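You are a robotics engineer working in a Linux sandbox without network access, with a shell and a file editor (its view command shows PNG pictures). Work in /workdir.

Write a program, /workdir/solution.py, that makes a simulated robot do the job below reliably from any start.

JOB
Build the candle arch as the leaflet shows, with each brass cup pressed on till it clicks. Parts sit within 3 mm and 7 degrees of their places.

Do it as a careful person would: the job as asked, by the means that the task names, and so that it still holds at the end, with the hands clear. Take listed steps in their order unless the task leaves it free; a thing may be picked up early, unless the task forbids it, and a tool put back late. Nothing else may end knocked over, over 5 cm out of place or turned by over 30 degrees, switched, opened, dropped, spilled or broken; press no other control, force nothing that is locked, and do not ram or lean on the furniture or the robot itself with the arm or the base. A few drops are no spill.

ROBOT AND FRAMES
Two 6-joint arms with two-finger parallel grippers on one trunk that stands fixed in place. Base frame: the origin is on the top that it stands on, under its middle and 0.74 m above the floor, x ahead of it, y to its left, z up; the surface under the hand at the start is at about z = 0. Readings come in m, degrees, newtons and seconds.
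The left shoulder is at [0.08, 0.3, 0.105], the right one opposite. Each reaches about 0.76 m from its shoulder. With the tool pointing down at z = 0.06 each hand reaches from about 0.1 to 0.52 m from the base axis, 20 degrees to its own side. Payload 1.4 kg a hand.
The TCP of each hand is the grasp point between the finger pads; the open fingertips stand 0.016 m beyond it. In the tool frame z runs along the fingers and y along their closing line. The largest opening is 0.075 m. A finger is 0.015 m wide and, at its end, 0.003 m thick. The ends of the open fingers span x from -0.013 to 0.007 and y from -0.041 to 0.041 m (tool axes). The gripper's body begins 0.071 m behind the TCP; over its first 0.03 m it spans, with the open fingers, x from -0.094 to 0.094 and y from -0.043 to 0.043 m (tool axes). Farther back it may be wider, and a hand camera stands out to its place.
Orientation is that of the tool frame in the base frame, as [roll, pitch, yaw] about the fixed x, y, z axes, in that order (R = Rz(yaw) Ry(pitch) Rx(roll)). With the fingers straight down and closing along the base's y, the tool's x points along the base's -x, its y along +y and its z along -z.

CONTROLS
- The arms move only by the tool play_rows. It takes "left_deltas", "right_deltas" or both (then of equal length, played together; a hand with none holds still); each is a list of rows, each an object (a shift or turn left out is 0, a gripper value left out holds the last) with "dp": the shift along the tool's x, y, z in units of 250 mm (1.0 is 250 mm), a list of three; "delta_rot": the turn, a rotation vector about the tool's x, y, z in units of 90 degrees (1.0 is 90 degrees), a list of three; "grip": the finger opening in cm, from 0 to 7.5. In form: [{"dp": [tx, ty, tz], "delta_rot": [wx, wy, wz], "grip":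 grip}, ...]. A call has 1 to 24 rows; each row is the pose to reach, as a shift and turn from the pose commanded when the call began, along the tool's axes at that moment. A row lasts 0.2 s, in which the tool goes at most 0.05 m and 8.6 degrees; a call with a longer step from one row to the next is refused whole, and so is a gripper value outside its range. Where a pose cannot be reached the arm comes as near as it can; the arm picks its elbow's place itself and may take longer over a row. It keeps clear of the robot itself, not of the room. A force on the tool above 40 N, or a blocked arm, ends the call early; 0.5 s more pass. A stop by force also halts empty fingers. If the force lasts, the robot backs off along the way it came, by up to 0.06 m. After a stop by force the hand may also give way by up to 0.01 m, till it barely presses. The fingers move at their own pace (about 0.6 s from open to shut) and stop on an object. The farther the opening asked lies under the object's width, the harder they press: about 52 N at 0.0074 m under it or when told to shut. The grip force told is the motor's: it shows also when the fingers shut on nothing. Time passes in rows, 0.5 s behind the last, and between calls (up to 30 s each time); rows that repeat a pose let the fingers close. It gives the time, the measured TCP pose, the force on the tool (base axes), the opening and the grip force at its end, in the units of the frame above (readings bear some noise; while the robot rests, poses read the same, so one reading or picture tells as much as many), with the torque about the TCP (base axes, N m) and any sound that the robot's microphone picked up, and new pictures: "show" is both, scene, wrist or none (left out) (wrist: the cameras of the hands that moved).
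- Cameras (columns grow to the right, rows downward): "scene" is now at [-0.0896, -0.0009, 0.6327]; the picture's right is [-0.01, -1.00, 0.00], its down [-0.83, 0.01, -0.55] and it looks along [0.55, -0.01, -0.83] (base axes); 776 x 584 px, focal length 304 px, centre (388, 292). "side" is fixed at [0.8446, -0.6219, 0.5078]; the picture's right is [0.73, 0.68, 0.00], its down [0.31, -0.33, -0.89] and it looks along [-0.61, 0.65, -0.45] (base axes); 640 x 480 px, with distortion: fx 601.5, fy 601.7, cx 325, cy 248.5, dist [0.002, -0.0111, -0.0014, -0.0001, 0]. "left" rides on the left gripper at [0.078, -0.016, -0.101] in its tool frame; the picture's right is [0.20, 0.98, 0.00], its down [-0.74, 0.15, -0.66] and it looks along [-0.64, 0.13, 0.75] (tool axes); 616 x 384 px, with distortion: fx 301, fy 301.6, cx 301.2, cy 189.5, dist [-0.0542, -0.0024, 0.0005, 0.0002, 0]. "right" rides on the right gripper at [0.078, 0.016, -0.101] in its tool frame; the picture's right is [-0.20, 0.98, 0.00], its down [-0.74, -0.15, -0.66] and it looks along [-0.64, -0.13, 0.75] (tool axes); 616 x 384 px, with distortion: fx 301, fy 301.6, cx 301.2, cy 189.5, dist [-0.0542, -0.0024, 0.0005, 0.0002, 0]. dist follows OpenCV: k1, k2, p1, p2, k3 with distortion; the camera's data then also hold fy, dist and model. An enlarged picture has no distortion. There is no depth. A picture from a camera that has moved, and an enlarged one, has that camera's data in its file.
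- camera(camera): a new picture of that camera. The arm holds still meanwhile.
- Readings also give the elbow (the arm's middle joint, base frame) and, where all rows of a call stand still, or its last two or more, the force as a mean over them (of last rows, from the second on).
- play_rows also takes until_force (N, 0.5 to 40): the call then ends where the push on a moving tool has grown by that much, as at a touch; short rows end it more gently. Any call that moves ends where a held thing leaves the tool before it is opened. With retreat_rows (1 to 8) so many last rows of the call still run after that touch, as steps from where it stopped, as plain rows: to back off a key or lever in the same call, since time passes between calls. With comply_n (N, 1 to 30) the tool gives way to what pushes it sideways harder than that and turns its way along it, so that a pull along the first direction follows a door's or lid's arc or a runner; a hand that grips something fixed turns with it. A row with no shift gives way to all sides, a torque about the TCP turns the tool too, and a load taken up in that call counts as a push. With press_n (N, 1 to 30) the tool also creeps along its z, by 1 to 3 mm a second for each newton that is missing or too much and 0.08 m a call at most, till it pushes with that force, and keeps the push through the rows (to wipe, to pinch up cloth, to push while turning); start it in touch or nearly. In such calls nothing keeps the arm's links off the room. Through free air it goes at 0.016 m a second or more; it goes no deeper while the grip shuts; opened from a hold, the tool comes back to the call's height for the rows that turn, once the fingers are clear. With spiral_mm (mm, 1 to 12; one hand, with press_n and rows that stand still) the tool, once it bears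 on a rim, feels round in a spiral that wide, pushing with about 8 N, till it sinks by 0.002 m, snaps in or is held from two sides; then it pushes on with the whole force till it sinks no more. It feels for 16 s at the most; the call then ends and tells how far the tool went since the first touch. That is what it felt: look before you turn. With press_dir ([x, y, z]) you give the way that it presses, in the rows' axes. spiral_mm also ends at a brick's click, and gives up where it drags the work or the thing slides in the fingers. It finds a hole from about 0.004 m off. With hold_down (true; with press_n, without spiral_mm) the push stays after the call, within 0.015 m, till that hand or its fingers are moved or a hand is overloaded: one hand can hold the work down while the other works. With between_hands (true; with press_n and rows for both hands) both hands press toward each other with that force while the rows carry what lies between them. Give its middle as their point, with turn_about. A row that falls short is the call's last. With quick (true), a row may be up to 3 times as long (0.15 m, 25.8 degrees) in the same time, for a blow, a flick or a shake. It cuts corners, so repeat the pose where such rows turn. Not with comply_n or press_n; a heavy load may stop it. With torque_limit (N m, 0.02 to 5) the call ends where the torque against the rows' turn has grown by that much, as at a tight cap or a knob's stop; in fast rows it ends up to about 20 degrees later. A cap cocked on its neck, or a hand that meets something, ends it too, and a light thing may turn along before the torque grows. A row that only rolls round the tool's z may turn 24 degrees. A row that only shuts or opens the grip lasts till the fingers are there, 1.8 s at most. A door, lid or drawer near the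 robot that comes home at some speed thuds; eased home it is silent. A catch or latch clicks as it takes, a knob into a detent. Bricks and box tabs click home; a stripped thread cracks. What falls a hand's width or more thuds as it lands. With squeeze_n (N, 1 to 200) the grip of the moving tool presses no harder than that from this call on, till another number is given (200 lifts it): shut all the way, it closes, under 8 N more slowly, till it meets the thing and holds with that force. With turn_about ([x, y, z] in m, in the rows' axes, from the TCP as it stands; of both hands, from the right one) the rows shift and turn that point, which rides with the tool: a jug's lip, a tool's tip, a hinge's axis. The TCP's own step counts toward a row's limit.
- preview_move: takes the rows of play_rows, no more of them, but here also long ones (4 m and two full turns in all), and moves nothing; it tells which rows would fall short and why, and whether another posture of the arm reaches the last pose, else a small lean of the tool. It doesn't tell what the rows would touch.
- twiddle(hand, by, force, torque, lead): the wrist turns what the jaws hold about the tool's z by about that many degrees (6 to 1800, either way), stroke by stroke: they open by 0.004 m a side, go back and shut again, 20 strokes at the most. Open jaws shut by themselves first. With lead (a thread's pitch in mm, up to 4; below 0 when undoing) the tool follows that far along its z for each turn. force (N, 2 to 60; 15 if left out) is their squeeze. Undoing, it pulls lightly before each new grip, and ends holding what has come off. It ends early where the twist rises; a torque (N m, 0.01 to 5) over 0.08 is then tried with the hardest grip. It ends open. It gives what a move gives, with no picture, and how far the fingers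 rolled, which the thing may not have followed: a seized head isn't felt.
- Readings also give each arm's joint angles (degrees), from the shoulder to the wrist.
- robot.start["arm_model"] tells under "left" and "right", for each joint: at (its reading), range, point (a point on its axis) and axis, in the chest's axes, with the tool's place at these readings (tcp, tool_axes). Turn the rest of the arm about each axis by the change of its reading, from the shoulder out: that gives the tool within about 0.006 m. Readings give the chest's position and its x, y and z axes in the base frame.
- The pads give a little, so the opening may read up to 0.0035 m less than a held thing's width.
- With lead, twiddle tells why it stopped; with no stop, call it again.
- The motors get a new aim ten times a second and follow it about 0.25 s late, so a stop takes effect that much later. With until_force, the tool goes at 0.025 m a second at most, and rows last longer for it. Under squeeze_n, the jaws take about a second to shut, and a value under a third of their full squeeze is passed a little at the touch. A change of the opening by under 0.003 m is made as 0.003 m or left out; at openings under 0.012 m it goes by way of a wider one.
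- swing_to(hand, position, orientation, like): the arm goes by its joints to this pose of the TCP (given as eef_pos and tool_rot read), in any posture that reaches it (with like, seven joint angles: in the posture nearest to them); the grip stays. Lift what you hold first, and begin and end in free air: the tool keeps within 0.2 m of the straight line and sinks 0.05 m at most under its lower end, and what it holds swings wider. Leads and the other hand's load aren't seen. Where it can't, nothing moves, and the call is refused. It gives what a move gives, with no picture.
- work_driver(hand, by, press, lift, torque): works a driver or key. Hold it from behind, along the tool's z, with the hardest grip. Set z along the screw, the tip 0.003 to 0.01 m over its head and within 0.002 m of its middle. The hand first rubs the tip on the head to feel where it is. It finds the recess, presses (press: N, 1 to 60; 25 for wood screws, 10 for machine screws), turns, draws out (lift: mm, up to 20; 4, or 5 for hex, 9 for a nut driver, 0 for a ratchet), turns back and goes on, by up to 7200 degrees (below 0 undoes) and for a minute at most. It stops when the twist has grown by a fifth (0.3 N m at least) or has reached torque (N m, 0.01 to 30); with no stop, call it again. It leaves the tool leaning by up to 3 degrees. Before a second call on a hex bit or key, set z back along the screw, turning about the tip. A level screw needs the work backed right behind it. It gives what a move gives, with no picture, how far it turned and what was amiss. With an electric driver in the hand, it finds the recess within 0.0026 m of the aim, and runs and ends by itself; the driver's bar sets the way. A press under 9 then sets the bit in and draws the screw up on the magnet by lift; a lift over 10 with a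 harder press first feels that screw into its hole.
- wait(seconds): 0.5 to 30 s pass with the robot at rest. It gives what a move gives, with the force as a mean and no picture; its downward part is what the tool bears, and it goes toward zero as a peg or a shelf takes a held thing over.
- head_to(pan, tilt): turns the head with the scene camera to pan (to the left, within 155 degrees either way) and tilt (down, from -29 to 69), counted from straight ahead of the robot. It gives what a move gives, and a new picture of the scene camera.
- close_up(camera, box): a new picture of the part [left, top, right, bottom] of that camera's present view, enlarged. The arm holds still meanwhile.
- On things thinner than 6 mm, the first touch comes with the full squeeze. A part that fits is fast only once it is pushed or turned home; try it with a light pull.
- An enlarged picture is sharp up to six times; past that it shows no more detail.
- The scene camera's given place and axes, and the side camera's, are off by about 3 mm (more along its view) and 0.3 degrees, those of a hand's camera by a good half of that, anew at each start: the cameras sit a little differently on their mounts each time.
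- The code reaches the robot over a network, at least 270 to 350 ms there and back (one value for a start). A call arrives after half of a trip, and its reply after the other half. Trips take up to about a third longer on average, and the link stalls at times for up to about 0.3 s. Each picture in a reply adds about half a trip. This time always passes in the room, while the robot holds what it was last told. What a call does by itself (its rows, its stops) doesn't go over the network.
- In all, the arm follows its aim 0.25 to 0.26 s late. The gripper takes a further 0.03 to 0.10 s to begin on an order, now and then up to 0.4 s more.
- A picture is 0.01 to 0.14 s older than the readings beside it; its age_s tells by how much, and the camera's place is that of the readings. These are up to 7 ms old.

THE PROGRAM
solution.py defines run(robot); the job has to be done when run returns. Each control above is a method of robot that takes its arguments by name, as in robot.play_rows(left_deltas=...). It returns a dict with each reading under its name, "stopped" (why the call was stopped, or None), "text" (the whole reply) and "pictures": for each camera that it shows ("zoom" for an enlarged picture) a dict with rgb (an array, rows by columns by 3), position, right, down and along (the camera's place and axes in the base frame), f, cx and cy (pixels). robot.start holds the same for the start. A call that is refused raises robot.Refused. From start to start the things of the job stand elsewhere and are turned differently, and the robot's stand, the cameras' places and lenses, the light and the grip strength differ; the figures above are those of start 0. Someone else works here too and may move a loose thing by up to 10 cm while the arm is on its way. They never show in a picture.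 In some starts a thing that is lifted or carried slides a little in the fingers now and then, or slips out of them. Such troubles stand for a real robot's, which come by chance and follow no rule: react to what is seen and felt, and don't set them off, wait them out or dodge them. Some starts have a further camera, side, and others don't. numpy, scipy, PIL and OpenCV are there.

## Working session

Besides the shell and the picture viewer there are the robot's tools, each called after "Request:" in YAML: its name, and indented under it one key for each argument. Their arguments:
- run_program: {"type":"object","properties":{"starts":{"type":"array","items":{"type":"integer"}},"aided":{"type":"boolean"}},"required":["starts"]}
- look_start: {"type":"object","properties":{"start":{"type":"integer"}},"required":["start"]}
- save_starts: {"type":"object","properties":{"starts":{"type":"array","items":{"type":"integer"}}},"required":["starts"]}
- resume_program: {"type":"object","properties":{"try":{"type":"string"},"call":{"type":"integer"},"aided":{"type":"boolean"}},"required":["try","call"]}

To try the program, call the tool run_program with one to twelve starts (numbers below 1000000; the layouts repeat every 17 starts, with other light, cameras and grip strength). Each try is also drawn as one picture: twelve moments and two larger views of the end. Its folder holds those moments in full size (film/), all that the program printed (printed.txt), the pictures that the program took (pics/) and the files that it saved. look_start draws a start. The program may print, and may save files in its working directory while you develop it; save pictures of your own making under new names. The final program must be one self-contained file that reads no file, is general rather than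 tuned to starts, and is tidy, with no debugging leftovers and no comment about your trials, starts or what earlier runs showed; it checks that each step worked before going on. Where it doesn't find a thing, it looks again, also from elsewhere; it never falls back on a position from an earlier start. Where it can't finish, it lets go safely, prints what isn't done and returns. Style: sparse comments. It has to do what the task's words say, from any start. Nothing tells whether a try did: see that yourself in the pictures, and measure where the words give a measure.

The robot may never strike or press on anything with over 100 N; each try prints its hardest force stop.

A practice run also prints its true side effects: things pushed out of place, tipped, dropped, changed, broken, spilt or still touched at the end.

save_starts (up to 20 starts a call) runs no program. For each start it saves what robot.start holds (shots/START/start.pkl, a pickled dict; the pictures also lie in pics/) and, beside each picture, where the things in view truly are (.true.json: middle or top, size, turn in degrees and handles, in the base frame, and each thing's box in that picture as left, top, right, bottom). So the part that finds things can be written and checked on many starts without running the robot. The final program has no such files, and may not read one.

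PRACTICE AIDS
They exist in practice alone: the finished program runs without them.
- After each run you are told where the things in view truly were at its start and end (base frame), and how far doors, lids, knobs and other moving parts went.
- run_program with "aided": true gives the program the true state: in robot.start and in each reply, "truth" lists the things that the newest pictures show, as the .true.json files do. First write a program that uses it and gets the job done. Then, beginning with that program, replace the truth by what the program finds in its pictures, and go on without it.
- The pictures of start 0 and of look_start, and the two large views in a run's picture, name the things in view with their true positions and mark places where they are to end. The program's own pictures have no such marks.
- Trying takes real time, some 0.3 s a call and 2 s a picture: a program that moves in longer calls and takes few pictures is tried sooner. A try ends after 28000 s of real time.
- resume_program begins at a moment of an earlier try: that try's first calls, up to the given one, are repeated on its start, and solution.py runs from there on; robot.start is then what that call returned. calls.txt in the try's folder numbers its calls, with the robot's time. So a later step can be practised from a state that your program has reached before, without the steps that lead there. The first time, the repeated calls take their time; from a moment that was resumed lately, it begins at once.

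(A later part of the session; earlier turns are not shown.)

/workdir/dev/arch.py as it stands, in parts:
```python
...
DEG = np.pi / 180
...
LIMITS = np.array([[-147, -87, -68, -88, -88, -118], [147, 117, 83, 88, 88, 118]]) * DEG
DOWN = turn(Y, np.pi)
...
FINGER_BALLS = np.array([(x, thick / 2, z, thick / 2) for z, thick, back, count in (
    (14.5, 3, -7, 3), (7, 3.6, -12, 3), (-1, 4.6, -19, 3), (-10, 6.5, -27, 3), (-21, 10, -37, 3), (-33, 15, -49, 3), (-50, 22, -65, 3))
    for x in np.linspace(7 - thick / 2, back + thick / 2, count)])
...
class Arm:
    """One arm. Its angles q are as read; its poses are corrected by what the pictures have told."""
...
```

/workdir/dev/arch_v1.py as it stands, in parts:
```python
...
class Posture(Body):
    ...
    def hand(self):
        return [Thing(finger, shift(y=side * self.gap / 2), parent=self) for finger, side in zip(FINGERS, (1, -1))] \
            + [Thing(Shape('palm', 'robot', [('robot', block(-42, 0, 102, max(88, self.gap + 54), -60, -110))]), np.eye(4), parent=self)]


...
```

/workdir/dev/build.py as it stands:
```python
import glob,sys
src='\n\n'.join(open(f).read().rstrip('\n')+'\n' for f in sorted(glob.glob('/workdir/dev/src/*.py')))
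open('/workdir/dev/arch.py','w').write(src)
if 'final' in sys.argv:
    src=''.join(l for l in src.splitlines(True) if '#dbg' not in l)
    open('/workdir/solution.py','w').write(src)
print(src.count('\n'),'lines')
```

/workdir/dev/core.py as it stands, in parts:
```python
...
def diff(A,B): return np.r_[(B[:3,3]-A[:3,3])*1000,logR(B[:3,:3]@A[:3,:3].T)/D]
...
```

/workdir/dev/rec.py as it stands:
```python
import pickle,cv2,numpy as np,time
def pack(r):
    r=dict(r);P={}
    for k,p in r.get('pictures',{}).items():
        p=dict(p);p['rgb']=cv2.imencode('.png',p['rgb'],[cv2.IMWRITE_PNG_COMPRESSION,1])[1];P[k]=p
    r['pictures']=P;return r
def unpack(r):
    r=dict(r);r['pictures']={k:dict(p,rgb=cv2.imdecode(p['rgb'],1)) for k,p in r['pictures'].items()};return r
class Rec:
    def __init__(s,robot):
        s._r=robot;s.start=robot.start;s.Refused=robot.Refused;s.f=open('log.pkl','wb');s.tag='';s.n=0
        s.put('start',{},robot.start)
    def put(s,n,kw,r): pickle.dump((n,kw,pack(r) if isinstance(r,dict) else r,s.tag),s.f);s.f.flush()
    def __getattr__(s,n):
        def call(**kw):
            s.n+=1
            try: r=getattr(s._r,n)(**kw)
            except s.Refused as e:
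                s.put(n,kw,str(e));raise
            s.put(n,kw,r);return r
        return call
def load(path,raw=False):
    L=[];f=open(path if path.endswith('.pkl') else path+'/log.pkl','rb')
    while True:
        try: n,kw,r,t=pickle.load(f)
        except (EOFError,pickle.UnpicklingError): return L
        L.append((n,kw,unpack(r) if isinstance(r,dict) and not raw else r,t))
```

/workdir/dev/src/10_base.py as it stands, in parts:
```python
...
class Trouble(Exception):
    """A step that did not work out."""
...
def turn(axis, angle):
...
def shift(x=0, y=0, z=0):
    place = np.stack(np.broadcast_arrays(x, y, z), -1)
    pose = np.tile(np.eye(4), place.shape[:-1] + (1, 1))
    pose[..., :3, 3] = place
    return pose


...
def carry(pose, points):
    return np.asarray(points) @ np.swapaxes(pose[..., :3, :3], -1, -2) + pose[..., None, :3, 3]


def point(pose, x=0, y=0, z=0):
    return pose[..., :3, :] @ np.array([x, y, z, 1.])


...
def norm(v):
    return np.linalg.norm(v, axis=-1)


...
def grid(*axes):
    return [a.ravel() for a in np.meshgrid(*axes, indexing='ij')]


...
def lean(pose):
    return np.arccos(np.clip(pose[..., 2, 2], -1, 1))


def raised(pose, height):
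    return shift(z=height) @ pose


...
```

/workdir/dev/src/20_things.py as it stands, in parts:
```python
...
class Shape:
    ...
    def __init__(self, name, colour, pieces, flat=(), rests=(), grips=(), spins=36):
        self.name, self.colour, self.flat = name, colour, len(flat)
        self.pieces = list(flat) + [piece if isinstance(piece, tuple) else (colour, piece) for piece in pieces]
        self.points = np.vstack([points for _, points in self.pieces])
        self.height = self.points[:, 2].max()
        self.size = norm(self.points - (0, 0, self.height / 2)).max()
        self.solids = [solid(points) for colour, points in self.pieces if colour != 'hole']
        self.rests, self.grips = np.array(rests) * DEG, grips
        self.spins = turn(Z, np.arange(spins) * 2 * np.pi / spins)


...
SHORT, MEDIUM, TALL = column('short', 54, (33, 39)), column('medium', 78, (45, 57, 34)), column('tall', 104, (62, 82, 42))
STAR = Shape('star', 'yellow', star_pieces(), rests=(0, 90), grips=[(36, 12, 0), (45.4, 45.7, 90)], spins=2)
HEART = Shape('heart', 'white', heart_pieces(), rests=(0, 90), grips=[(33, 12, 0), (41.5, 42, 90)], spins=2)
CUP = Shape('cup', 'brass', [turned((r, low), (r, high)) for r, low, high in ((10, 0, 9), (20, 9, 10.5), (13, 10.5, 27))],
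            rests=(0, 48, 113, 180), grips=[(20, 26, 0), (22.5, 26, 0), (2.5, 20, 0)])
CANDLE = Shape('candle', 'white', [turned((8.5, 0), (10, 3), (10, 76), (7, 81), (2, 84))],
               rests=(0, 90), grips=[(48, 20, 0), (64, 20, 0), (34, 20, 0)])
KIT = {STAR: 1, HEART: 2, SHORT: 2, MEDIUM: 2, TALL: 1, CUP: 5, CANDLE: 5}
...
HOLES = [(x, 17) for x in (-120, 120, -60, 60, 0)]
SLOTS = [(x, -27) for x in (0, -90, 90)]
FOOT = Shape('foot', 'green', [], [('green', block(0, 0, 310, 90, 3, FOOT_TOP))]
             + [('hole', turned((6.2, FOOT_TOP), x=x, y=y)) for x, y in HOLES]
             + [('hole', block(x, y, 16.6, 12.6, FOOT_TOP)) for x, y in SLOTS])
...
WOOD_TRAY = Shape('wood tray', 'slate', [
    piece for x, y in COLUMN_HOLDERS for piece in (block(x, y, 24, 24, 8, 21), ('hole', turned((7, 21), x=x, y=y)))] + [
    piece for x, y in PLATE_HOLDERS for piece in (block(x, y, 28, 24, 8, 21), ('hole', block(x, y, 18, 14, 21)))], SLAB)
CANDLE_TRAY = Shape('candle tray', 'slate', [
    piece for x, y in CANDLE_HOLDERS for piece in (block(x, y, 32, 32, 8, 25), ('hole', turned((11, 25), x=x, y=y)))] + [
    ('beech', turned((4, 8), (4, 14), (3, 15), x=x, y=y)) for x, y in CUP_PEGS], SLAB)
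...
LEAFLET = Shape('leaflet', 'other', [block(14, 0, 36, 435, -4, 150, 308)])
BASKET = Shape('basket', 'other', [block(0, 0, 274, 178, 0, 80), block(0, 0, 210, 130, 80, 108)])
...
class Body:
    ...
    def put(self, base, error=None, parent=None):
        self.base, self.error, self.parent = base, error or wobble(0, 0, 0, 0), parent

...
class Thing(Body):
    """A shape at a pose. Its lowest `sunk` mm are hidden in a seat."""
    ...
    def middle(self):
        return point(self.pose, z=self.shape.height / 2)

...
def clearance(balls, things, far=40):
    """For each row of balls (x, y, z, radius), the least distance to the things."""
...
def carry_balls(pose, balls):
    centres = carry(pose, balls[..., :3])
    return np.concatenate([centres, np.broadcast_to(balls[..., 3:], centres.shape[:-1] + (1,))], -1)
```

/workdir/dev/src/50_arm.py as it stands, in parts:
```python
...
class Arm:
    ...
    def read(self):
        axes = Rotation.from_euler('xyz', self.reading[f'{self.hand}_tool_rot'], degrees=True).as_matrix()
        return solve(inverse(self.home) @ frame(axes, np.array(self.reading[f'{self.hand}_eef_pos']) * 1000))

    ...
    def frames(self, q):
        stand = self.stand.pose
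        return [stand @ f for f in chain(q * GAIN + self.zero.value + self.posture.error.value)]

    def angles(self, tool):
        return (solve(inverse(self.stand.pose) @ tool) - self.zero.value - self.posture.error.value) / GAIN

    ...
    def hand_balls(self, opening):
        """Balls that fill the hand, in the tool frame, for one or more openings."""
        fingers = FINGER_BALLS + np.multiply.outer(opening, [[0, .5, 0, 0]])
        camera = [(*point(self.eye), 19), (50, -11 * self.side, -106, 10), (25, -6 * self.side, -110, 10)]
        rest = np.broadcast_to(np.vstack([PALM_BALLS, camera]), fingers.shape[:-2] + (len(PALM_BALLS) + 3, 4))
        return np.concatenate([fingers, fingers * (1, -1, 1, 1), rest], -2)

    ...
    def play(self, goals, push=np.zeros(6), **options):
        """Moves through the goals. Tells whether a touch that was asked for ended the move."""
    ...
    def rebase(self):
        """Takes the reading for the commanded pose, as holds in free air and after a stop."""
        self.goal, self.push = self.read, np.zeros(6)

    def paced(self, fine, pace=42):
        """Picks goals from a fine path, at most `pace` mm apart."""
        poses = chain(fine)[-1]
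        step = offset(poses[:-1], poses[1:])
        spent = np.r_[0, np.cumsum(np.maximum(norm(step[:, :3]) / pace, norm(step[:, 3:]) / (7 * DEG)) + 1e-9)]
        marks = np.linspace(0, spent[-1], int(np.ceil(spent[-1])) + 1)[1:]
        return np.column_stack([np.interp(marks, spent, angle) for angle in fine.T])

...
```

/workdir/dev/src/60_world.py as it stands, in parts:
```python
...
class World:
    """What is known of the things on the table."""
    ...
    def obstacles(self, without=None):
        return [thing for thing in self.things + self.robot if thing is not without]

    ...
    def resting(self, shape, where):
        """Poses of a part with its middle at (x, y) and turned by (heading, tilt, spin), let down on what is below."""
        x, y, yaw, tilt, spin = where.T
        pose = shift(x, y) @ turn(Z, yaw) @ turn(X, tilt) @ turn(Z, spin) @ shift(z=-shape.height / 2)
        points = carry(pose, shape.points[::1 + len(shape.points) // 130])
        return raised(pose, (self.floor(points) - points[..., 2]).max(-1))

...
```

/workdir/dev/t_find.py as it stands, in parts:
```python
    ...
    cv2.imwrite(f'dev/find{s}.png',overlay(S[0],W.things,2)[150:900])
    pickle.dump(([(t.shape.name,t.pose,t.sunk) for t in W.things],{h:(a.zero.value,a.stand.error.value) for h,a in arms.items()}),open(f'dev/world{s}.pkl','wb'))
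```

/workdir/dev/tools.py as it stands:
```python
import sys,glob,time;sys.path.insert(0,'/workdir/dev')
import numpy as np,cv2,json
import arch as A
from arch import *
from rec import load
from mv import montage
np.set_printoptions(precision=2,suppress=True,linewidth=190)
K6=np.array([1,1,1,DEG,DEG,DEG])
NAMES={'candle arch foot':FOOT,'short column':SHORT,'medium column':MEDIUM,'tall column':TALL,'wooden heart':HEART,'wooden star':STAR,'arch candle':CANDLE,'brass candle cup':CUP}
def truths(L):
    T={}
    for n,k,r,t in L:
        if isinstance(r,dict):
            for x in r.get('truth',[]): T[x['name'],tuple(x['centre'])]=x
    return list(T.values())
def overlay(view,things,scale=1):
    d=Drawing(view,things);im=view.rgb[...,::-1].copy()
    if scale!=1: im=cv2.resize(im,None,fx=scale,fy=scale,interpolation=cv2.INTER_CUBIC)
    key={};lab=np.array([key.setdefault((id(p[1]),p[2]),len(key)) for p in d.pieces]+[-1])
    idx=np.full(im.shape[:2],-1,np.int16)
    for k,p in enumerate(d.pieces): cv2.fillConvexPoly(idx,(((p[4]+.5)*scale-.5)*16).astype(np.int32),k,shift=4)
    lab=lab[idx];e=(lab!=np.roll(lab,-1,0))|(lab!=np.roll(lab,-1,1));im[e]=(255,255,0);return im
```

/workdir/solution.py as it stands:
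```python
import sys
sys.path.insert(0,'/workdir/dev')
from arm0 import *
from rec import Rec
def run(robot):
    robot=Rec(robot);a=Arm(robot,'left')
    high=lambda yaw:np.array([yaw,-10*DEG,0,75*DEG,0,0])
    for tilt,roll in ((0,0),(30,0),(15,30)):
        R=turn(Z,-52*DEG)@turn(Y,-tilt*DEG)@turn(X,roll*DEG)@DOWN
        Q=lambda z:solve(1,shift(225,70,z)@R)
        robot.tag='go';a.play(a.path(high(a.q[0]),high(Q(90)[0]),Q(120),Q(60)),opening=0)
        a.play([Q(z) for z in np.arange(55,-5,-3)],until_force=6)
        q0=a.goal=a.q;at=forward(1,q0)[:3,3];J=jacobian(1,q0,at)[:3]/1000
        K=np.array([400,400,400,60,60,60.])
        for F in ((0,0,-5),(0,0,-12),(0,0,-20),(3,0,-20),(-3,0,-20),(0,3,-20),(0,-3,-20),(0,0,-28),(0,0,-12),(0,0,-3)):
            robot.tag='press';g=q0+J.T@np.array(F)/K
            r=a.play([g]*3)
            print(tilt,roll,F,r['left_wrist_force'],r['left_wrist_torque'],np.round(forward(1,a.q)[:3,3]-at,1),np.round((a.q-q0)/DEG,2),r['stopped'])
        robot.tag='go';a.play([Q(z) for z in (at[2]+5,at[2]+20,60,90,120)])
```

View /workdir/dev/find13.png

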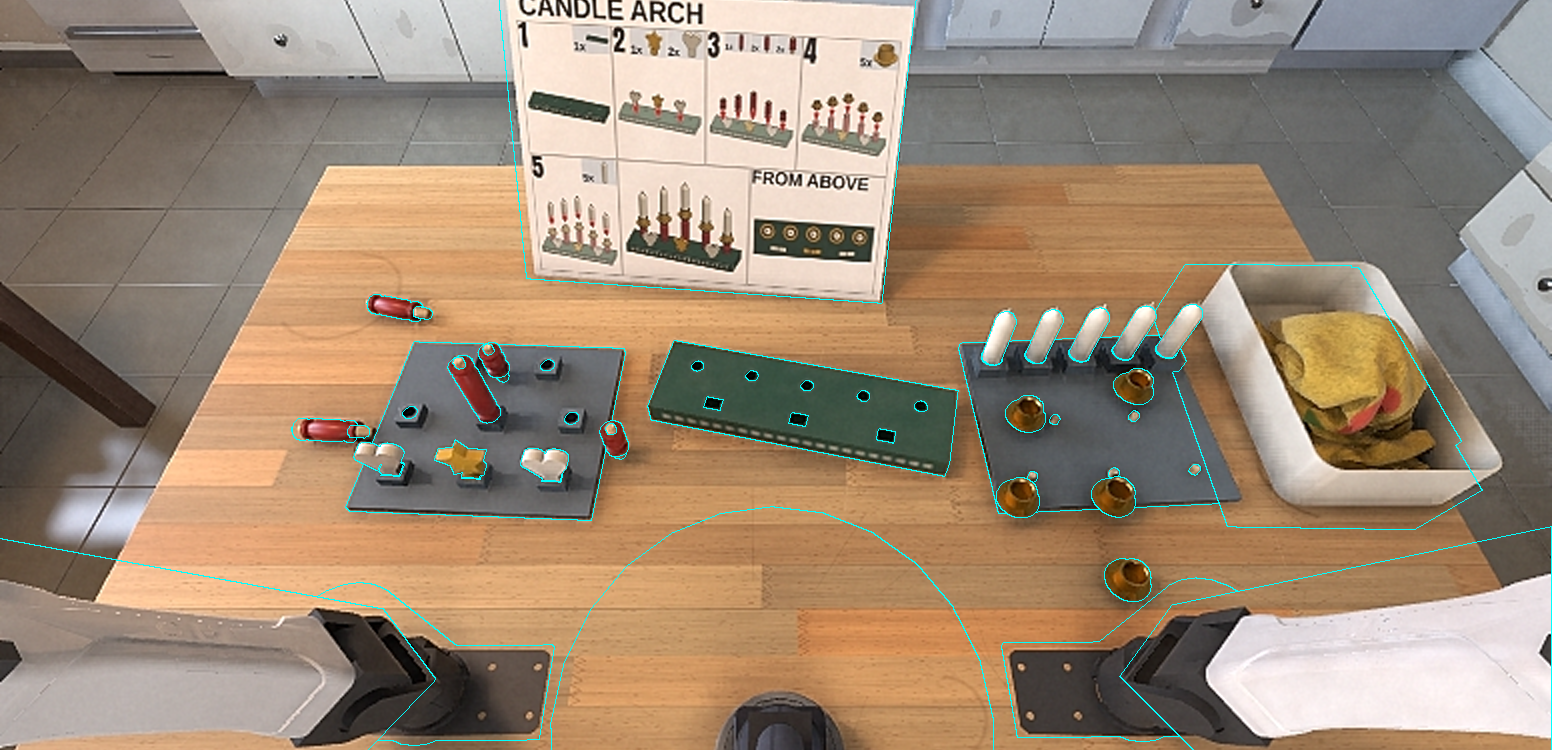

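```bash
cd /workdir && ls runs/010_start13 runs/010_start13/pics | head -60; cat dev/mv.py; cat dev/layouts.py; python3 dev/layouts.py | head -100
```

```text
runs/010_start13:
calls.txt
film
film.png
log.pkl
mounts.pkl
pics
printed.txt
solution.py

runs/010_start13/pics:
000_left.json
000_left.png
000_right.json
000_right.png
000_scene.json
000_scene.png
000_side.json
000_side.png
003_scene.json
003_scene.png
004_zoom.json
004_zoom.png
005_zoom.json
005_zoom.png
006_zoom.json
006_zoom.png
009_left.json
009_left.png
010_left.json
010_left.png
012_zoom.json
012_zoom.png
013_left.json
013_left.png
014_left.json
014_left.png
016_left.json
016_left.png
018_zoom.json
018_zoom.png
021_zoom.json
021_zoom.png
022_left.json
022_left.png
023_left.json
023_left.png
029_right.json
029_right.png
030_right.json
030_right.png
032_zoom.json
032_zoom.png
033_right.json
033_right.png
034_right.json
034_right.png
036_right.json
036_right.png
038_zoom.json
import sys,cv2,numpy as np
def montage(ims,cols,out,scale=1,labels=None):
    ims=[cv2.resize(i,None,fx=scale,fy=scale,interpolation=cv2.INTER_AREA if scale<1 else cv2.INTER_CUBIC) for i in ims]
    h=max(i.shape[0] for i in ims);w=max(i.shape[1] for i in ims)
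    rows=(len(ims)+cols-1)//cols
    M=np.zeros((rows*h,cols*w,3),np.uint8)
    for k,i in enumerate(ims):
        i=i.copy()
        if labels: cv2.putText(i,str(labels[k]),(4,16),0,.55,(0,255,255),2)
        M[k//cols*h:k//cols*h+i.shape[0],k%cols*w:k%cols*w+i.shape[1]]=i
    cv2.imwrite(out,M)
if __name__=='__main__':
    fs=sys.argv[3:]
    montage([cv2.imread(f) for f in fs],int(sys.argv[1]),'/workdir/dev/m.png',float(sys.argv[2]),[f.split('/')[-1][:-4] for f in fs])
import json,glob,pickle,numpy as np,cv2,os
for s in range(17):
    things={}
    for f in glob.glob(f'shots/{s}/pics/*.true.json'):
        for t in json.load(open(f))['things']:
            things[(t['name'],tuple(t['centre']))]=t
    st=pickle.load(open(f'shots/{s}/start.pkl','rb'))
    print('START',s,list(st['pictures']), st['left_eef_pos'],st['right_eef_pos'],st['head pan, tilt'], st['pictures']['scene']['position'], st['pictures']['scene']['f'],st['pictures']['scene']['rgb'].shape, st['pictures']['left']['rgb'].shape,st['pictures']['left']['f'])
    for k,t in sorted(things.items()):
        print('   ',t['name'][:14],t['centre'],t['yaw'],t['tilt'],t['foot_top_z'][0],end=';')
    print()
START 0 ['scene', 'right', 'left', 'side'] [0.399, 0.2972, 0.1361] [0.397, -0.2974, 0.1315] [-0.8, 56.6] [-0.0896 -0.0009  0.6327] 304.0 (584, 776, 3) (384, 616, 3) 301.0
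    arch candle [0.412, -0.379, 0.052] -93.0 0 0.008;    arch candle [0.414, -0.331, 0.052] -93.0 0 0.008;    arch candle [0.417, -0.283, 0.052] -93.0 0 0.008;    arch candle [0.419, -0.235, 0.052] -93.0 0 0.008;    arch candle [0.422, -0.187, 0.052] -93.0 0 0.008;    brass candle c [0.16, -0.371, 0.014] -97.0 0 0.0;    brass candle c [0.279, -0.194, 0.022] -93.0 0 0.008;    candle arch fo [0.35, 0.021, 0.014] -85.0 0 0.0;    medium column [0.328, 0.192, 0.029] 3.0 54 -0.003;    medium column [0.367, 0.265, 0.047] 146.0 0 0.008;    short column [0.239, 0.215, 0.027] 50.0 0 0.0;    short column [0.396, 0.473, 0.027] 143.0 0 0.0;    tall column [0.34, 0.345, 0.06] -90.0 0 0.008;    wooden heart [0.272, 0.265, 0.034] -90.0 0 0.008;    wooden heart [0.272, 0.425, 0.034] -90.0 0 0.008;    wooden star [0.272, 0.345, 0.039] -90.0 0 0.008;
START 1 ['scene', 'right', 'left', 'side'] [0.3989, 0.2974, 0.1265] [0.3972, -0.298, 0.1315] [-8.2, 52.2] [-0.0859 -0.0107  0.6383] 377.2 (584, 776, 3) (384, 616, 3) 301.0
    arch candle [0.41, -0.481, 0.052] -90.0 0 0.008;    arch candle [0.41, -0.433, 0.052] -90.0 0 0.008;    arch candle [0.41, -0.385, 0.052] -90.0 0 0.008;    arch candle [0.41, -0.337, 0.052] -90.0 0 0.008;    arch candle [0.41, -0.289, 0.052] -90.0 0 0.008;    brass candle c [0.195, -0.34, 0.014] -128.0 0 0.0;    brass candle c [0.255, -0.267, 0.022] -113.0 0 0.008;    candle arch fo [0.324, -0.069, 0.014] -93.0 0 0.0;    medium column [0.419, 0.128, 0.039] -140.0 0 0.0;    medium column [0.421, 0.371, 0.047] 133.0 0 0.008;    short column [0.356, 0.226, 0.035] 132.0 0 0.008;    short column [0.363, 0.326, 0.035] -6.0 0 0.008;    tall column [0.335, 0.283, 0.06] -90.0 0 0.008;    wooden heart [0.267, 0.203, 0.034] -90.0 0 0.008;    wooden heart [0.267, 0.363, 0.034] -90.0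 0 0.008;    wooden star [0.267, 0.283, 0.039] -90.0 0 0.008;
START 2 ['scene', 'right', 'left', 'side'] [0.3985, 0.2973, 0.1263] [0.1577, -0.5384, 0.131] [-20.4, 58.4] [-0.0959 -0.0238  0.6304] 317.8 (584, 776, 3) (384, 616, 3) 301.0
    arch candle [0.41, -0.581, 0.052] -90.0 0 0.008;    arch candle [0.41, -0.533, 0.052] -90.0 0 0.008;    arch candle [0.41, -0.485, 0.052] -90.0 0 0.008;    arch candle [0.41, -0.437, 0.052] -90.0 0 0.008;    arch candle [0.41, -0.389, 0.052] -90.0 0 0.008;    brass candle c [0.11, -0.454, 0.014] 88.0 0 0.0;    brass candle c [0.268, -0.403, 0.022] -90.0 0 0.008;    candle arch fo [0.287, -0.16, 0.014] -38.0 0 0.0;    medium column [0.384, 0.075, 0.047] 159.0 0 0.008;    medium column [0.418, 0.138, 0.047] 20.0 0 0.008;    short column [0.34, 0.06, 0.035] -90.0 0 0.008;    short column [0.485, 0.252, 0.011] -91.0 90 -0.004;    tall column [0.34, 0.145, 0.06] -90.0 0 0.008;    wooden heart [0.272, 0.065, 0.034] -90.0 0 0.008;    wooden heart [0.272, 0.225, 0.034] -90.0 0 0.008;    wooden star [0.272, 0.145, 0.039] -90.0 0 0.008;
START 3 ['scene', 'right', 'left', 'side'] [0.3992, 0.2974, 0.122] [0.3977, -0.2977, 0.1313] [4.2, 59.4] [-0.0929  0.0049  0.6293] 342.4 (584, 776, 3) (384, 616, 3) 301.0
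    arch candle [0.41, -0.381, 0.052] -90.0 0 0.008;    arch candle [0.41, -0.333, 0.052] -90.0 0 0.008;    arch candle [0.41, -0.285, 0.052] -90.0 0 0.008;    arch candle [0.41, -0.237, 0.052] -90.0 0 0.008;    arch candle [0.41, -0.189, 0.052] -90.0 0 0.008;    brass candle c [0.214, -0.357, 0.014] 114.0 0 0.0;    brass candle c [0.236, -0.191, 0.022] -54.0 0 0.008;    candle arch fo [0.293, 0.02, 0.014] 178.0 0 0.0;    medium column [0.246, 0.215, 0.039] -106.0 0 0.0;    medium column [0.423, 0.445, 0.047] -69.0 0 0.008;    short column [0.313, 0.447, 0.035] 31.0 0 0.008;    short column [0.387, 0.346, 0.035] -168.0 0 0.008;    tall column [0.34, 0.345, 0.06] -90.0 0 0.008;    wooden heart [0.272, 0.265, 0.034] -90.0 0 0.008;    wooden heart [0.272, 0.425, 0.034] -90.0 0 0.008;    wooden star [0.272, 0.345, 0.039] -90.0 0 0.008;
START 4 ['scene', 'right', 'left', 'side'] [0.3992, 0.2974, 0.1238] [0.3993, -0.2975, 0.1311] [4.4, 53.2] [-0.0863  0.0057  0.6369] 293.8 (584, 776, 3) (384, 616, 3) 301.0
    arch candle [0.41, -0.381, 0.052] -90.0 0 0.008;    arch candle [0.41, -0.333, 0.052] -90.0 0 0.008;    arch candle [0.41, -0.285, 0.052] -90.0 0 0.008;    arch candle [0.41, -0.237, 0.052] -90.0 0 0.008;    arch candle [0.41, -0.189, 0.052] -90.0 0 0.008;    brass candle c [0.243, -0.289, 0.022] 38.0 0 0.008;    brass candle c [0.256, -0.17, 0.022] 76.0 0 0.008;    candle arch fo [0.287, -0.001, 0.014] -172.0 0 0.0;    medium column [0.337, 0.401, 0.047] 145.0 0 0.008;    medium column [0.409, 0.271, 0.047] 114.0 0 0.008;    short column [0.352, 0.317, 0.035] -106.0 0 0.008;    short column [0.375, 0.214, 0.027] -31.0 0 0.0;    tall column [0.341, 0.36, 0.06] -93.0 0 0.008;    wooden heart [0.268, 0.284, 0.034] -93.0 0 0.008;    wooden heart [0.278, 0.444, 0.034] -93.0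 0 0.008;    wooden star [0.273, 0.364, 0.039] -93.0 0 0.008;
START 5 ['scene', 'right', 'left', 'side'] [0.3995, 0.2974, 0.1117] [0.3992, -0.2975, 0.1312] [4.8, 54.8] [-0.0879  0.0061  0.6349] 359.8 (584, 776, 3) (384, 616, 3) 301.0
    arch candle [0.41, -0.381, 0.052] -90.0 0 0.008;    arch candle [0.41, -0.333, 0.052] -90.0 0 0.008;    arch candle [0.41, -0.285, 0.052] -90.0 0 0.008;    arch candle [0.41, -0.237, 0.052] -90.0 0 0.008;    arch candle [0.41, -0.189, 0.052] -90.0 0 0.008;    brass candle c [0.181, -0.306, 0.014] 130.0 0 0.0;    brass candle c [0.324, -0.168, 0.022] -148.0 0 0.008;    candle arch fo [0.341, 0.042, 0.014] -94.0 0 0.0;    medium column [0.411, 0.345, 0.047] -170.0 0 0.008;    medium column [0.437, 0.433, 0.047] 41.0 0 0.008;    short column [0.228, 0.47, 0.027] 173.0 0 0.0;    short column [0.395, 0.23, 0.035] 19.0 0 0.008;    tall column [0.34, 0.345, 0.06] -90.0 0 0.008;    wooden heart [0.272, 0.265, 0.034] -90.0 0 0.008;    wooden heart [0.272, 0.425, 0.034] -90.0 0 0.008;    wooden star [0.272, 0.345, 0.039] -90.0 0 0.008;
START 6 ['scene', 'right', 'left', 'side'] [0.3992, 0.2979, 0.1205] [0.1584, -0.5389, 0.1292] [-9.1, 47.8] [-0.082  -0.0125  0.6442] 343.8 (584, 776, 3) (384, 616, 3) 301.0
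    arch candle [0.41, -0.581, 0.052] -90.0 0 0.008;    arch candle [0.41, -0.533, 0.052] -90.0 0 0.008;    arch candle [0.41, -0.485, 0.052] -90.0 0 0.008;    arch candle [0.41, -0.437, 0.052] -90.0 0 0.008;    arch candle [0.41, -0.389, 0.052] -90.0 0 0.008;    brass candle c [0.233, -0.355, 0.014] -86.0 0 0.0;    brass candle c [0.246, -0.515, 0.022] -100.0 0 0.008;    candle arch fo [0.343, -0.173, 0.014] -100.0 0 0.0;    medium column [0.245, 0.227, 0.047] 161.0 0 0.008;    medium column [0.401, 0.152, 0.047] 132.0 0 0.008;    short column [0.399, 0.227, 0.035] 81.0 0 0.008;    short column [0.471, 0.296, 0.011] -19.0 90 -0.005;    tall column [0.343, 0.146, 0.06] -93.0 0 0.008;    wooden heart [0.27, 0.07, 0.034] -93.0 0 0.008;    wooden heart [0.279, 0.229, 0.034] -93.0 0 0.008;    wooden star [0.275, 0.15, 0.039] -93.0 0 0.008;
START 7 ['scene', 'right', 'left', 'side'] [0.1771, 0.5314, 0.1317] [0.3988, -0.2973, 0.131] [10.8, 58.8] [-0.0933  0.0128  0.6299] 322.9 (584, 776, 3) (384, 616, 3) 301.0
    arch candle [0.41, -0.281, 0.052] -90.0 0 0.008;    arch candle [0.41, -0.233, 0.052] -90.0 0 0.008;    arch candle [0.41, -0.185, 0.052] -90.0 0 0.008;    arch candle [0.41, -0.137, 0.052] -90.0 0 0.008;    arch candle [0.41, -0.089, 0.052] -90.0 0 0.008;    brass candle c [0.268, -0.185, 0.022] -90.0 0 0.008;    brass candle c [0.291, -0.082, 0.022] -166.0 0 0.008;    candle arch fo [0.322, 0.143, 0.014] -90.0 0 0.0;    medium column [0.287, 0.604, 0.011] -172.0 90 -0.004;    medium column [0.343, 0.329, 0.047] 9.0 0 0.008;    short column [0.408, 0.449, 0.035] -95.0 0 0.008;    short column [0.413, 0.509, 0.035] 19.0 0 0.008;    tall column [0.34, 0.445, 0.06] -90.0 0 0.008;    wooden heart [0.272, 0.365, 0.034] -90.0 0 0.008;    wooden heart [0.272, 0.525, 0.034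] -90.0 0 0.008;    wooden star [0.272, 0.445, 0.039] -90.0 0 0.008;
START 8 ['scene', 'right', 'left', 'side'] [0.3991, 0.2976, 0.1256] [0.3989, -0.2973, 0.131] [6.3, 66.5] [-0.1016  0.0064  0.6214] 358.0 (584, 776, 3) (384, 616, 3) 301.0
    arch candle [0.41, -0.381, 0.052] -90.0 0 0.008;    arch candle [0.41, -0.333, 0.052] -90.0 0 0.008;    arch candle [0.41, -0.285, 0.052] -90.0 0 0.008;    arch candle [0.41, -0.237, 0.052] -90.0 0 0.008;    arch candle [0.41, -0.189, 0.052] -90.0 0 0.008;    brass candle c [0.155, -0.297, 0.014] 111.0 0 0.0;    brass candle c [0.257, -0.182, 0.022] 144.0 0 0.008;    candle arch fo [0.295, 0.057, 0.014] 140.0 0 0.0;    medium column [0.313, 0.414, 0.047] 142.0 0 0.008;    medium column [0.389, 0.267, 0.047] 50.0 0 0.008;    short column [0.368, 0.395, 0.035] -15.0 0 0.008;    short column [0.413, 0.348, 0.035] 7.0 0 0.008;    tall column [0.34, 0.345, 0.06] -90.0 0 0.008;    wooden heart [0.272, 0.265, 0.034] -90.0 0 0.008;    wooden heart [0.272, 0.425, 0.034] -90.0 0 0.008;    wooden star [0.272, 0.345, 0.039] -90.0 0 0.008;
START 9 ['scene', 'right', 'left', 'side'] [0.2232, 0.5059, 0.1264] [0.3982, -0.298, 0.1311] [9.6, 56.5] [-0.0905  0.0117  0.6327] 343.8 (584, 776, 3) (384, 616, 3) 301.0
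    arch candle [0.36, -0.331, 0.052] -90.0 0 0.008;    arch candle [0.36, -0.283, 0.052] -90.0 0 0.008;    arch candle [0.36, -0.235, 0.052] -90.0 0 0.008;    arch candle [0.36, -0.187, 0.052] -90.0 0 0.008;    arch candle [0.36, -0.139, 0.052] -90.0 0 0.008;    brass candle c [0.171, -0.216, 0.016] -96.0 25 -0.005;    brass candle c [0.233, -0.103, 0.017] -19.0 43 -0.012;    candle arch fo [0.288, 0.092, 0.014] -95.0 0 0.0;    medium column [0.261, 0.482, 0.047] -47.0 0 0.008;    medium column [0.406, 0.478, 0.039] 100.0 0 0.0;    short column [0.323, 0.282, 0.035] -171.0 0 0.008;    short column [0.347, 0.509, 0.035] -5.0 0 0.008;    tall column [0.29, 0.395, 0.06] -90.0 0 0.008;    wooden heart [0.222, 0.315, 0.034] -90.0 0 0.008;    wooden heart [0.222, 0.475, 0.034] -90.0 0 0.008;    wooden star [0.222, 0.395, 0.039] -90.0 0 0.008;
START 10 ['scene', 'right', 'left', 'side'] [0.4001, 0.2973, 0.1156] [0.3977, -0.2979, 0.1296] [-1.7, 57.8] [-0.091  -0.0021  0.6312] 340.7 (584, 776, 3) (384, 616, 3) 301.0
    arch candle [0.41, -0.431, 0.052] -90.0 0 0.008;    arch candle [0.41, -0.383, 0.052] -90.0 0 0.008;    arch candle [0.41, -0.335, 0.052] -90.0 0 0.008;    arch candle [0.41, -0.287, 0.052] -90.0 0 0.008;    arch candle [0.41, -0.239, 0.052] -90.0 0 0.008;    brass candle c [0.217, -0.335, 0.014] 38.0 0 0.0;    brass candle c [0.227, -0.213, 0.017] 138.0 33 -0.007;    candle arch fo [0.291, -0.01, 0.014] -125.0 0 0.0;    medium column [0.369, 0.404, 0.047] 62.0 0 0.008;    medium column [0.405, 0.129, 0.011] 65.0 90 -0.004;    short column [0.273, 0.422, 0.027] 79.0 0 0.0;    short column [0.418, 0.207, 0.035] -32.0 0 0.008;    tall column [0.34, 0.295, 0.06] -90.0 0 0.008;    wooden heart [0.272, 0.215, 0.034] -90.0 0 0.008;    wooden heart [0.272, 0.375, 0.034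] -90.0 0 0.008;    wooden star [0.272, 0.295, 0.039] -90.0 0 0.008;
START 11 ['scene', 'right', 'left', 'side'] [0.1579, 0.5394, 0.1305] [0.3976, -0.2977, 0.1298] [29.0, 64.3] [-0.1062  0.0299  0.6238] 294.2 (584, 776, 3) (384, 616, 3) 301.0
    arch candle [0.4, 0.031, 0.052] -86.0 0 0.008;    arch candle [0.403, -0.017, 0.052] -86.0 0 0.008;    arch candle [0.407, -0.065, 0.052] -86.0 0 0.008;    arch candle [0.411, -0.113, 0.052] -86.0 0 0.008;    arch candle [0.415, -0.16, 0.052] -86.0 0 0.008;    brass candle c [0.091, -0.076, 0.014] 120.0 0 0.0;    brass candle c [0.259, 0.006, 0.022] -86.0 0 0.008;    candle arch fo [0.298, 0.219, 0.014] 134.0 0 0.0;    medium column [0.384, 0.469, 0.047] -3.0 0 0.008;    medium column [0.391, 0.427, 0.047] 41.0 0 0.008;    short column [0.369, 0.605, 0.035] 71.0 0 0.008;    short column [0.401, 0.65, 0.035] 83.0 0 0.008;    tall column [0.341, 0.541, 0.06] -96.0 0 0.008;    wooden heart [0.265, 0.469, 0.034] -96.0 0 0.008;    wooden heart [0.282, 0.628, 0.034] -96.0 0 0.008;    wooden star [0.274, 0.548, 0.039] -96.0 0 0.008;
START 12 ['scene', 'right', 'left', 'side'] [0.2032, 0.5189, 0.1252] [0.3991, -0.2977, 0.1311] [10.9, 59.4] [-0.0938  0.0128  0.6293] 322.6 (584, 776, 3) (384, 616, 3) 301.0
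    arch candle [0.41, -0.281, 0.052] -90.0 0 0.008;    arch candle [0.41, -0.233, 0.052] -90.0 0 0.008;    arch candle [0.41, -0.185, 0.052] -90.0 0 0.008;    arch candle [0.41, -0.137, 0.052] -90.0 0 0.008;    arch candle [0.41, -0.089, 0.052] -90.0 0 0.008;    brass candle c [0.243, -0.21, 0.022] -179.0 0 0.008;    brass candle c [0.353, -0.095, 0.022] 43.0 0 0.008;    candle arch fo [0.329, 0.109, 0.014] 122.0 0 0.0;    medium column [0.332, 0.385, 0.047] 89.0 0 0.008;    medium column [0.394, 0.519, 0.047] 25.0 0 0.008;    short column [0.338, 0.331, 0.035] 22.0 0 0.008;    short column [0.453, 0.544, 0.027] 67.0 0 0.0;    tall column [0.34, 0.445, 0.06] -90.0 0 0.008;    wooden heart [0.272, 0.365, 0.034] -90.0 0 0.008;    wooden heart [0.272, 0.525, 0.034] -90.0 0 0.008;    wooden star [0.272, 0.445, 0.039] -90.0 0 0.008;
START 13 ['scene', 'right', 'left', 'side'] [0.3983, 0.2974, 0.1319] [0.3983, -0.2976, 0.1311] [4.1, 54.8] [-0.0879  0.0051  0.6349] 358.9 (584, 776, 3) (384, 616, 3) 301.0
    arch candle [0.405, -0.231, 0.052] -87.0 0 0.008;    arch candle [0.408, -0.279, 0.052] -87.0 0 0.008;    arch candle [0.41, -0.327, 0.052] -87.0 0 0.008;    arch candle [0.412, -0.375, 0.052] -87.0 0 0.008;    arch candle [0.415, -0.423, 0.052] -87.0 0 0.008;    brass candle c [0.156, -0.318, 0.014] -33.0 0 0.0;    brass candle c [0.236, -0.23, 0.022] 68.0 0 0.008;    candle arch fo [0.348, -0.025, 0.014] -103.0 0 0.0;    medium column [0.32, 0.46, 0.011] 177.0 90 -0.004;    medium column [0.49, 0.444, 0.011] -14.0 90 -0.004;    short column [0.296, 0.164, 0.027] 6.0 0 0.0;    short column [0.39, 0.302, 0.035] -128.0 0 0.008;    tall column [0.332, 0.3, 0.06] -92.0 0 0.008;    wooden heart [0.26, 0.223, 0.034] -92.0 0 0.008;    wooden heart [0.267, 0.382, 0.034] -92.0 0 0.008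;    wooden star [0.264, 0.302, 0.039] -92.0 0 0.008;
START 14 ['scene', 'right', 'left', 'side'] [0.3986, 0.2977, 0.1262] [0.398, -0.2977, 0.1311] [5.1, 57.2] [-0.0904  0.0062  0.6319] 337.0 (584, 776, 3) (384, 616, 3) 301.0
    arch candle [0.41, -0.381, 0.052] -90.0 0 0.008;    arch candle [0.41, -0.333, 0.052] -90.0 0 0.008;    arch candle [0.41, -0.285, 0.052] -90.0 0 0.008;    arch candle [0.41, -0.237, 0.052] -90.0 0 0.008;    arch candle [0.41, -0.189, 0.052] -90.0 0 0.008;    brass candle c [0.236, -0.28, 0.022] -66.0 0 0.008;    brass candle c [0.242, -0.181, 0.022] 86.0 0 0.008;    candle arch fo [0.3, 0.129, 0.014] -9.0 0 0.0;    medium column [0.309, 0.422, 0.047] 11.0 0 0.008;    medium column [0.484, 0.438, 0.011] 89.0 90 -0.002;    short column [0.368, 0.299, 0.035] 155.0 0 0.008;    short column [0.374, 0.232, 0.035] -72.0 0 0.008;    tall column [0.34, 0.345, 0.06] -90.0 0 0.008;    wooden heart [0.272, 0.265, 0.034] -90.0 0 0.008;    wooden heart [0.272, 0.425, 0.034] -90.0 0 0.008;    wooden star [0.272, 0.345, 0.039] -90.0 0 0.008;
START 15 ['scene', 'right', 'left', 'side'] [0.399, 0.2976, 0.1271] [0.158, -0.5387, 0.1319] [-18.1, 63.5] [-0.1006 -0.0195  0.6246] 342.8 (584, 776, 3) (384, 616, 3) 301.0
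    arch candle [0.413, -0.582, 0.052] -90.0 0 0.008;    arch candle [0.413, -0.534, 0.052] -90.0 0 0.008;    arch candle [0.413, -0.486, 0.052] -90.0 0 0.008;    arch candle [0.413, -0.438, 0.052] -90.0 0 0.008;    arch candle [0.414, -0.39, 0.052] -90.0 0 0.008;    brass candle c [0.253, -0.395, 0.022] -157.0 0 0.008;    brass candle c [0.261, -0.468, 0.022] -60.0 0 0.008;    candle arch fo [0.293, -0.167, 0.014] -74.0 0 0.0;    medium column [0.389, 0.092, 0.047] 124.0 0 0.008;    medium column [0.413, 0.235, 0.047] 130.0 0 0.008;    short column [0.226, 0.262, 0.027] -47.0 0 0.0;    short column [0.456, 0.274, 0.027] -54.0 0 0.0;    tall column [0.34, 0.145, 0.06] -90.0 0 0.008;    wooden heart [0.272, 0.065, 0.034] -90.0 0 0.008;    wooden heart [0.272, 0.225, 0.034] -90.0 0 0.008;    wooden star [0.272, 0.145, 0.039] -90.0 0 0.008;
START 16 ['scene', 'right', 'left', 'side'] [0.21, 0.5155, 0.1363] [0.3977, -0.2972, 0.1319] [16.4, 56.5] [-0.0923  0.02    0.6328] 334.9 (584, 776, 3) (384, 616, 3) 301.0
    arch candle [0.41, -0.281, 0.052] -90.0 0 0.008;    arch candle [0.41, -0.233, 0.052] -90.0 0 0.008;    arch candle [0.41, -0.185, 0.052] -90.0 0 0.008;    arch candle [0.41, -0.137, 0.052] -90.0 0 0.008;    arch candle [0.41, -0.089, 0.052] -90.0 0 0.008;    brass candle c [0.164, -0.247, 0.014] 91.0 0 0.0;    brass candle c [0.222, -0.074, 0.017] -57.0 29 -0.008;    candle arch fo [0.337, 0.11, 0.014] -90.0 0 0.0;    medium column [0.391, 0.316, 0.039] 40.0 0 0.0;    medium column [0.392, 0.518, 0.047] -76.0 0 0.008;    short column [0.274, 0.304, 0.011] 132.0 90 -0.002;    short column [0.379, 0.455, 0.035] 102.0 0 0.008;    tall column [0.34, 0.445, 0.06] -90.0 0 0.008;    wooden heart [0.272, 0.365, 0.034] -90.0 0 0.008;    wooden heart [0.272, 0.525, 0.034] -90.0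 0 0.008;    wooden star [0.272, 0.445, 0.039] -90.0 0 0.008;
```

```bash
cd /workdir && cat > dev/src/70_plan.py <<'EOF'
# ---------------------------------------------------------------- planning

LIFT, SPARE, RELAY = 42, 12, 12


class Grasps:
    """The ways to hold a shape: poses of the tool in the part's frame, each for any of the shape's spins."""

    def __init__(self, shape, arm):
        choice, tilt, depth = grid(range(len(shape.grips)), np.arange(-172.5, 181, 7.5) * DEG, (10, 13))
        height, width, spin = np.array(shape.grips, float)[choice].T
        pinch = shift(z=height) @ turn(Z, spin * DEG)
        tool = pinch @ turn(Y, -tilt) @ DOWN @ shift(1, 0, -depth)
        part = [Thing(shape, np.eye(4))]
        balls = carry_balls(tool, arm.hand_balls(width + SPARE))
        fits = (clearance(balls, part) > 1.5) & (clearance(balls[:, 2 * len(FINGER_BALLS):], part) > 8)
        self.shape, self.pinch, self.tool, self.width = shape, pinch[fits], tool[fits], width[fits]
        self.cost = (.5 * choice + .5 * (depth > 10) + (np.sin(tilt) / .6) ** 2)[fits]
        self.back = np.maximum(35, shape.height - height + 24)[fits]

    def table(self, arm, pose, things):
        """For each grasp of the part at this pose: its cost, and the tool's pose at the best spin."""
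        tools = pose @ self.shape.spins @ self.tool[:, None]
        costs = np.full(tools.shape[:2], np.inf)
        g, s = np.nonzero(tools[..., 2, 2] < -.3)
        keep = arm.margin(arm.angles(tools[g, s])) > 1.5
        g, s = g[keep], s[keep]
        tool, back = tools[g, s], self.back[g]
        q = arm.angles(np.array([tool, tool @ shift(z=-back / 2), tool @ shift(z=-back), raised(tool, LIFT / 2), raised(tool, LIFT)]))
        margin = arm.margin(q).min(0)
        keep = margin > 1
        if keep.any():
            g, s, q, margin, tool = g[keep], s[keep], q[:, keep], margin[keep], tool[keep]
            room = np.minimum(arm.room(q[:3], arm.hand_balls(self.width[g] + SPARE), things).min(0),
                              arm.room(q[3:], arm.hand_balls(self.width[g]), things).min(0))
            cost = 6 / margin + .6 * (q[0, :, 4] ** 2 + q[0, :, 5] ** 2 / 2) + (tool[:, 2, 1] / .3) ** 2
            cost += (np.maximum(0, 14 * DEG - (q[..., 2].min(0) - LIMITS[0, 2])) / (7 * DEG)) ** 2
            costs[g, s] = np.where(room > 0, cost + (np.maximum(0, 9 - room) / 2) ** 2, np.inf)
        return costs.min(1) + self.cost / 2, tools[np.arange(len(tools)), costs.argmin(1)]


class Planner:
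    """Finds how to bring parts of one shape to a pose, if need be by putting them down and gripping anew."""

    def __init__(self, world, arms, shape, goal):
        self.world, self.arms, self.goal, self.grasps = world, arms, goal, Grasps(shape, arms[0])
        self.seat, self.stops, self.rests = self.tables(goal), [], list(shape.rests)

    def tables(self, pose, part=None):
        held = [arm.load for arm in self.arms]
        things = [thing for thing in self.world.obstacles(part) if thing not in held]
        return [self.grasps.table(arm, pose, things) for arm in self.arms]

    def free_spots(self):
        spots = np.column_stack(grid(np.arange(150, 480, 20.), np.arange(-440, 441, 20.), [20], [0]))
        room = clearance(spots[:, None], self.world.obstacles(), 75) - abs(spots[:, 1]) / 25
        chosen = []
        for k in np.argsort(-room):
            if room[k] > 25 and len(chosen) < 10 and all(norm(spots[k] - spot) > 70 for spot in chosen):
                chosen.append(spots[k])
        return chosen

    def widen(self):
        """Adds the places where the part could be put down in one more way."""
        shape, tilt = self.grasps.shape, self.rests.pop(0)
        yaws = np.arange(8 if tilt else 4 if len(shape.spins) == 2 else 1) * 45 * DEG
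        for x, y, _, _ in self.free_spots():
            for pose in self.world.resting(shape, np.array([(x, y, yaw, tilt, 0) for yaw in yaws])):
                self.stops.append((pose, self.tables(pose)))

    def onward(self):
        """For each arm and grasp: what is left to pay, and the stop to go to next, or -1 for the goal."""
        direct = np.array([cost for cost, _ in self.seat])
        if not self.stops:
            return direct, np.full(direct.shape, -1)
        stops, left = np.array([[cost for cost, _ in tables] for _, tables in self.stops]), direct
        for _ in range(3):
            options = np.concatenate([[direct], stops + (stops + left).min((1, 2), keepdims=True) + RELAY])
            left = options.min(0)
        return left, options.argmin(0) - 1

    def best(self, first):
        """The cheapest way on, given the cost of starting with each (part, arm, grasp)."""
        while True:
            left, stop = self.onward()
            total = first + left
            if not self.rests or total.min() < (4 if self.stops else 1.5) * RELAY:
                break
            self.widen()
        if not np.isfinite(total.min()):
            raise Trouble(f'there is no way to bring a {self.grasps.shape.name} to its place')
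        part, a, g = np.unravel_index(total.argmin(), total.shape)
        print('plan', self.arms[a].hand, g, 'cost', total.min().round(1), 'relay' if stop[a, g] >= 0 else 'direct')  #dbg
        pose, tables = self.stops[stop[a, g]] if stop[a, g] >= 0 else (None, self.seat)
        return part, a, g, pose, tables[a][1][g]


def hoisted(q, angle):
    """The arm drawn up about its shoulder."""
    q = q - (0, angle, 0, 0, 0, 0)
    q[3] = max(q[3], min(q[3] + angle, 80 * DEG))
    return q


def overhead(q):
    return np.array([q[0], -10 * DEG, 0, 75 * DEG, 0, 0])


def legs(*corners):
    return np.vstack([np.linspace(a, b, count) for a, b, count in zip(corners, corners[1:], (10, 36, 10))])


def travel(arm, goal, things):
    """Takes the arm to the joint angles over all things, slowly where it is near them."""
    arm.rebase()
    balls = arm.hand_balls(arm.gap)
    if arm.load:
        balls = np.vstack([balls, carry_balls(arm.in_hand, arm.load.shape.balls)])
    ups, downs = ([hoisted(q, angle * DEG) for angle in (0, 6, 13, 22, 35)] + [overhead(q)] for q in (arm.goal, goal))
    paths = np.array([legs(arm.goal, up, down, goal) for up in ups for down in downs])
    room, tools = arm.room(paths, balls, things), arm.frames(paths)[-1]
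    at, low = tools[..., :3, 3], carry(tools, balls[:, :3])[..., 2].min(-1)
    away = [at - at[:, :1], at - at[:, -1:]]
    wanted = np.minimum(30, np.minimum(room[:, :1] + norm(away[0]) / 5, room[:, -1:] + norm(away[1]) / 5))
    height = np.minimum(125, np.minimum(low[:, :1] + norm(away[0][..., :2]), low[:, -1:] + norm(away[1][..., :2])))
    cost = (wanted - room).max(1) + (height - low).max(1) / 8 + abs(np.diff(paths, axis=1)).sum((1, 2))
    cost += 100 * (arm.margin(paths).min(1) < min(0, arm.margin(arm.goal), arm.margin(goal)) - .1)
    k = cost.argmin()
    if room[k].min() < min(3, room[k, 0], room[k, -1]) - 3:
        raise Trouble(f'the {arm.hand} arm finds no free way')
    arm.play(arm.paced(paths[k], np.clip(1.1 * room[k, 1:], 12, 40)))
EOF
python3 - <<'EOF'
import re
p='/workdir/dev/src/20_things.py';s=open(p).read()
s=s.replace("""        self.rests, self.grips =""","""        self.balls = np.array([(*middle[:2], z, half[:2].max() + radius) for middle, half, radius in self.solids
                               for z in np.linspace(middle[2] - half[2], middle[2] + half[2], 2 + int(half[2] / 8))])
        self.rests, self.grips =""")
open(p,'w').write(s)
EOF
cat > dev/t_plan.py <<'EOF'
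from tools import *
import pickle
SH={s.name:s for s in [FOOT,WOOD_TRAY,CANDLE_TRAY,LEAFLET,BASKET,*KIT]}
class Fake: pass
for s in sys.argv[1:]:
    R=Fake();R.start=pickle.load(open(f'shots/{s}/start.pkl','rb'));arms=[Arm(R,h,k) for h,k in(('left',1),('right',-1))];W=World(arms)
    T,C=pickle.load(open(f'dev/world{s}.pkl','rb'))
    for a in arms: a.zero.value,a.stand.error.value=C[a.hand]
    for n,p,k in T:
        t=Thing(SH[n],p,sunk=k)
        if SH[n] in KIT: W.parts.append(t)
        else: W.fixtures[SH[n]]=t
    F=W.fixtures[FOOT].pose;cols=[SHORT,SHORT,MEDIUM,MEDIUM,TALL]
    seats=[(sh,F@shift(x,y,12)) for sh,(x,y) in zip([STAR,HEART,HEART]+cols,SLOTS+HOLES)]
    seats+=[(CUP,p@shift(z=sh.height-7)) for sh,p in seats[3:]];seats+=[(CANDLE,p@shift(z=10.5)) for sh,p in seats[8:]]
    loose=list(W.parts);print('START',s);t00=time.time();A.print=lambda *a:None
    for sh,goal in seats:
        c=[p for p in loose if p.shape is sh]
        if not c: W.parts.append(Thing(sh,goal));continue
        out=sh.name[:6]+':'
        while True:
            t0=time.time();P=Planner(W,arms,sh,goal);tb=[P.tables(p.pose,p) for p in c];first=np.array([[x[0] for x in t] for t in tb])
            try: k,a,g,stop,tool=P.best(first)
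            except Trouble as e: out+=' FAIL';stop=None;k=0;break
            tot=(first+P.onward()[0]).min();q0=arms[a].angles(tb[k][a][1][g])/DEG;q1=arms[a].angles(tool)/DEG
            tl=P.grasps.tool[g];phi=np.arctan2(np.hypot(tl[0,2],tl[1,2]),-tl[2,2])/DEG
            out+=f' [{arms[a].hand[0]} c{tot:.0f} h{P.grasps.pinch[g][2,3]:.0f} phi{phi:.0f} j56 {q0[4]:.0f},{q0[5]:.0f}>{q1[4]:.0f},{q1[5]:.0f}'+(f' via {point(stop).round()[:2]} {lean(stop)/DEG:.0f}' if stop is not None else '')+f' {time.time()-t0:.1f}s]'
            if stop is None: break
            c[k].put(stop);c=[c[k]]
        c[k].put(goal);loose.remove(c[k])
        if 'via' in out or 'FAIL' in out or tot>9: print('  ',out)
    print('   total',round(time.time()-t00))
EOF
python3 dev/build.py && python3 dev/t_plan.py 0 1 2 3
```

```text
1103 lines
START 0
   total 20
START 1
   total 16
START 2
   short : [l c17 h33 phi52 j56 5,-6>52,91 via [150.  80.] 0 4.6s] [r c1 h33 phi15 j56 -1,-3>-2,0 1.0s]
   candle: FAIL
   total 74
START 3
   total 19
```

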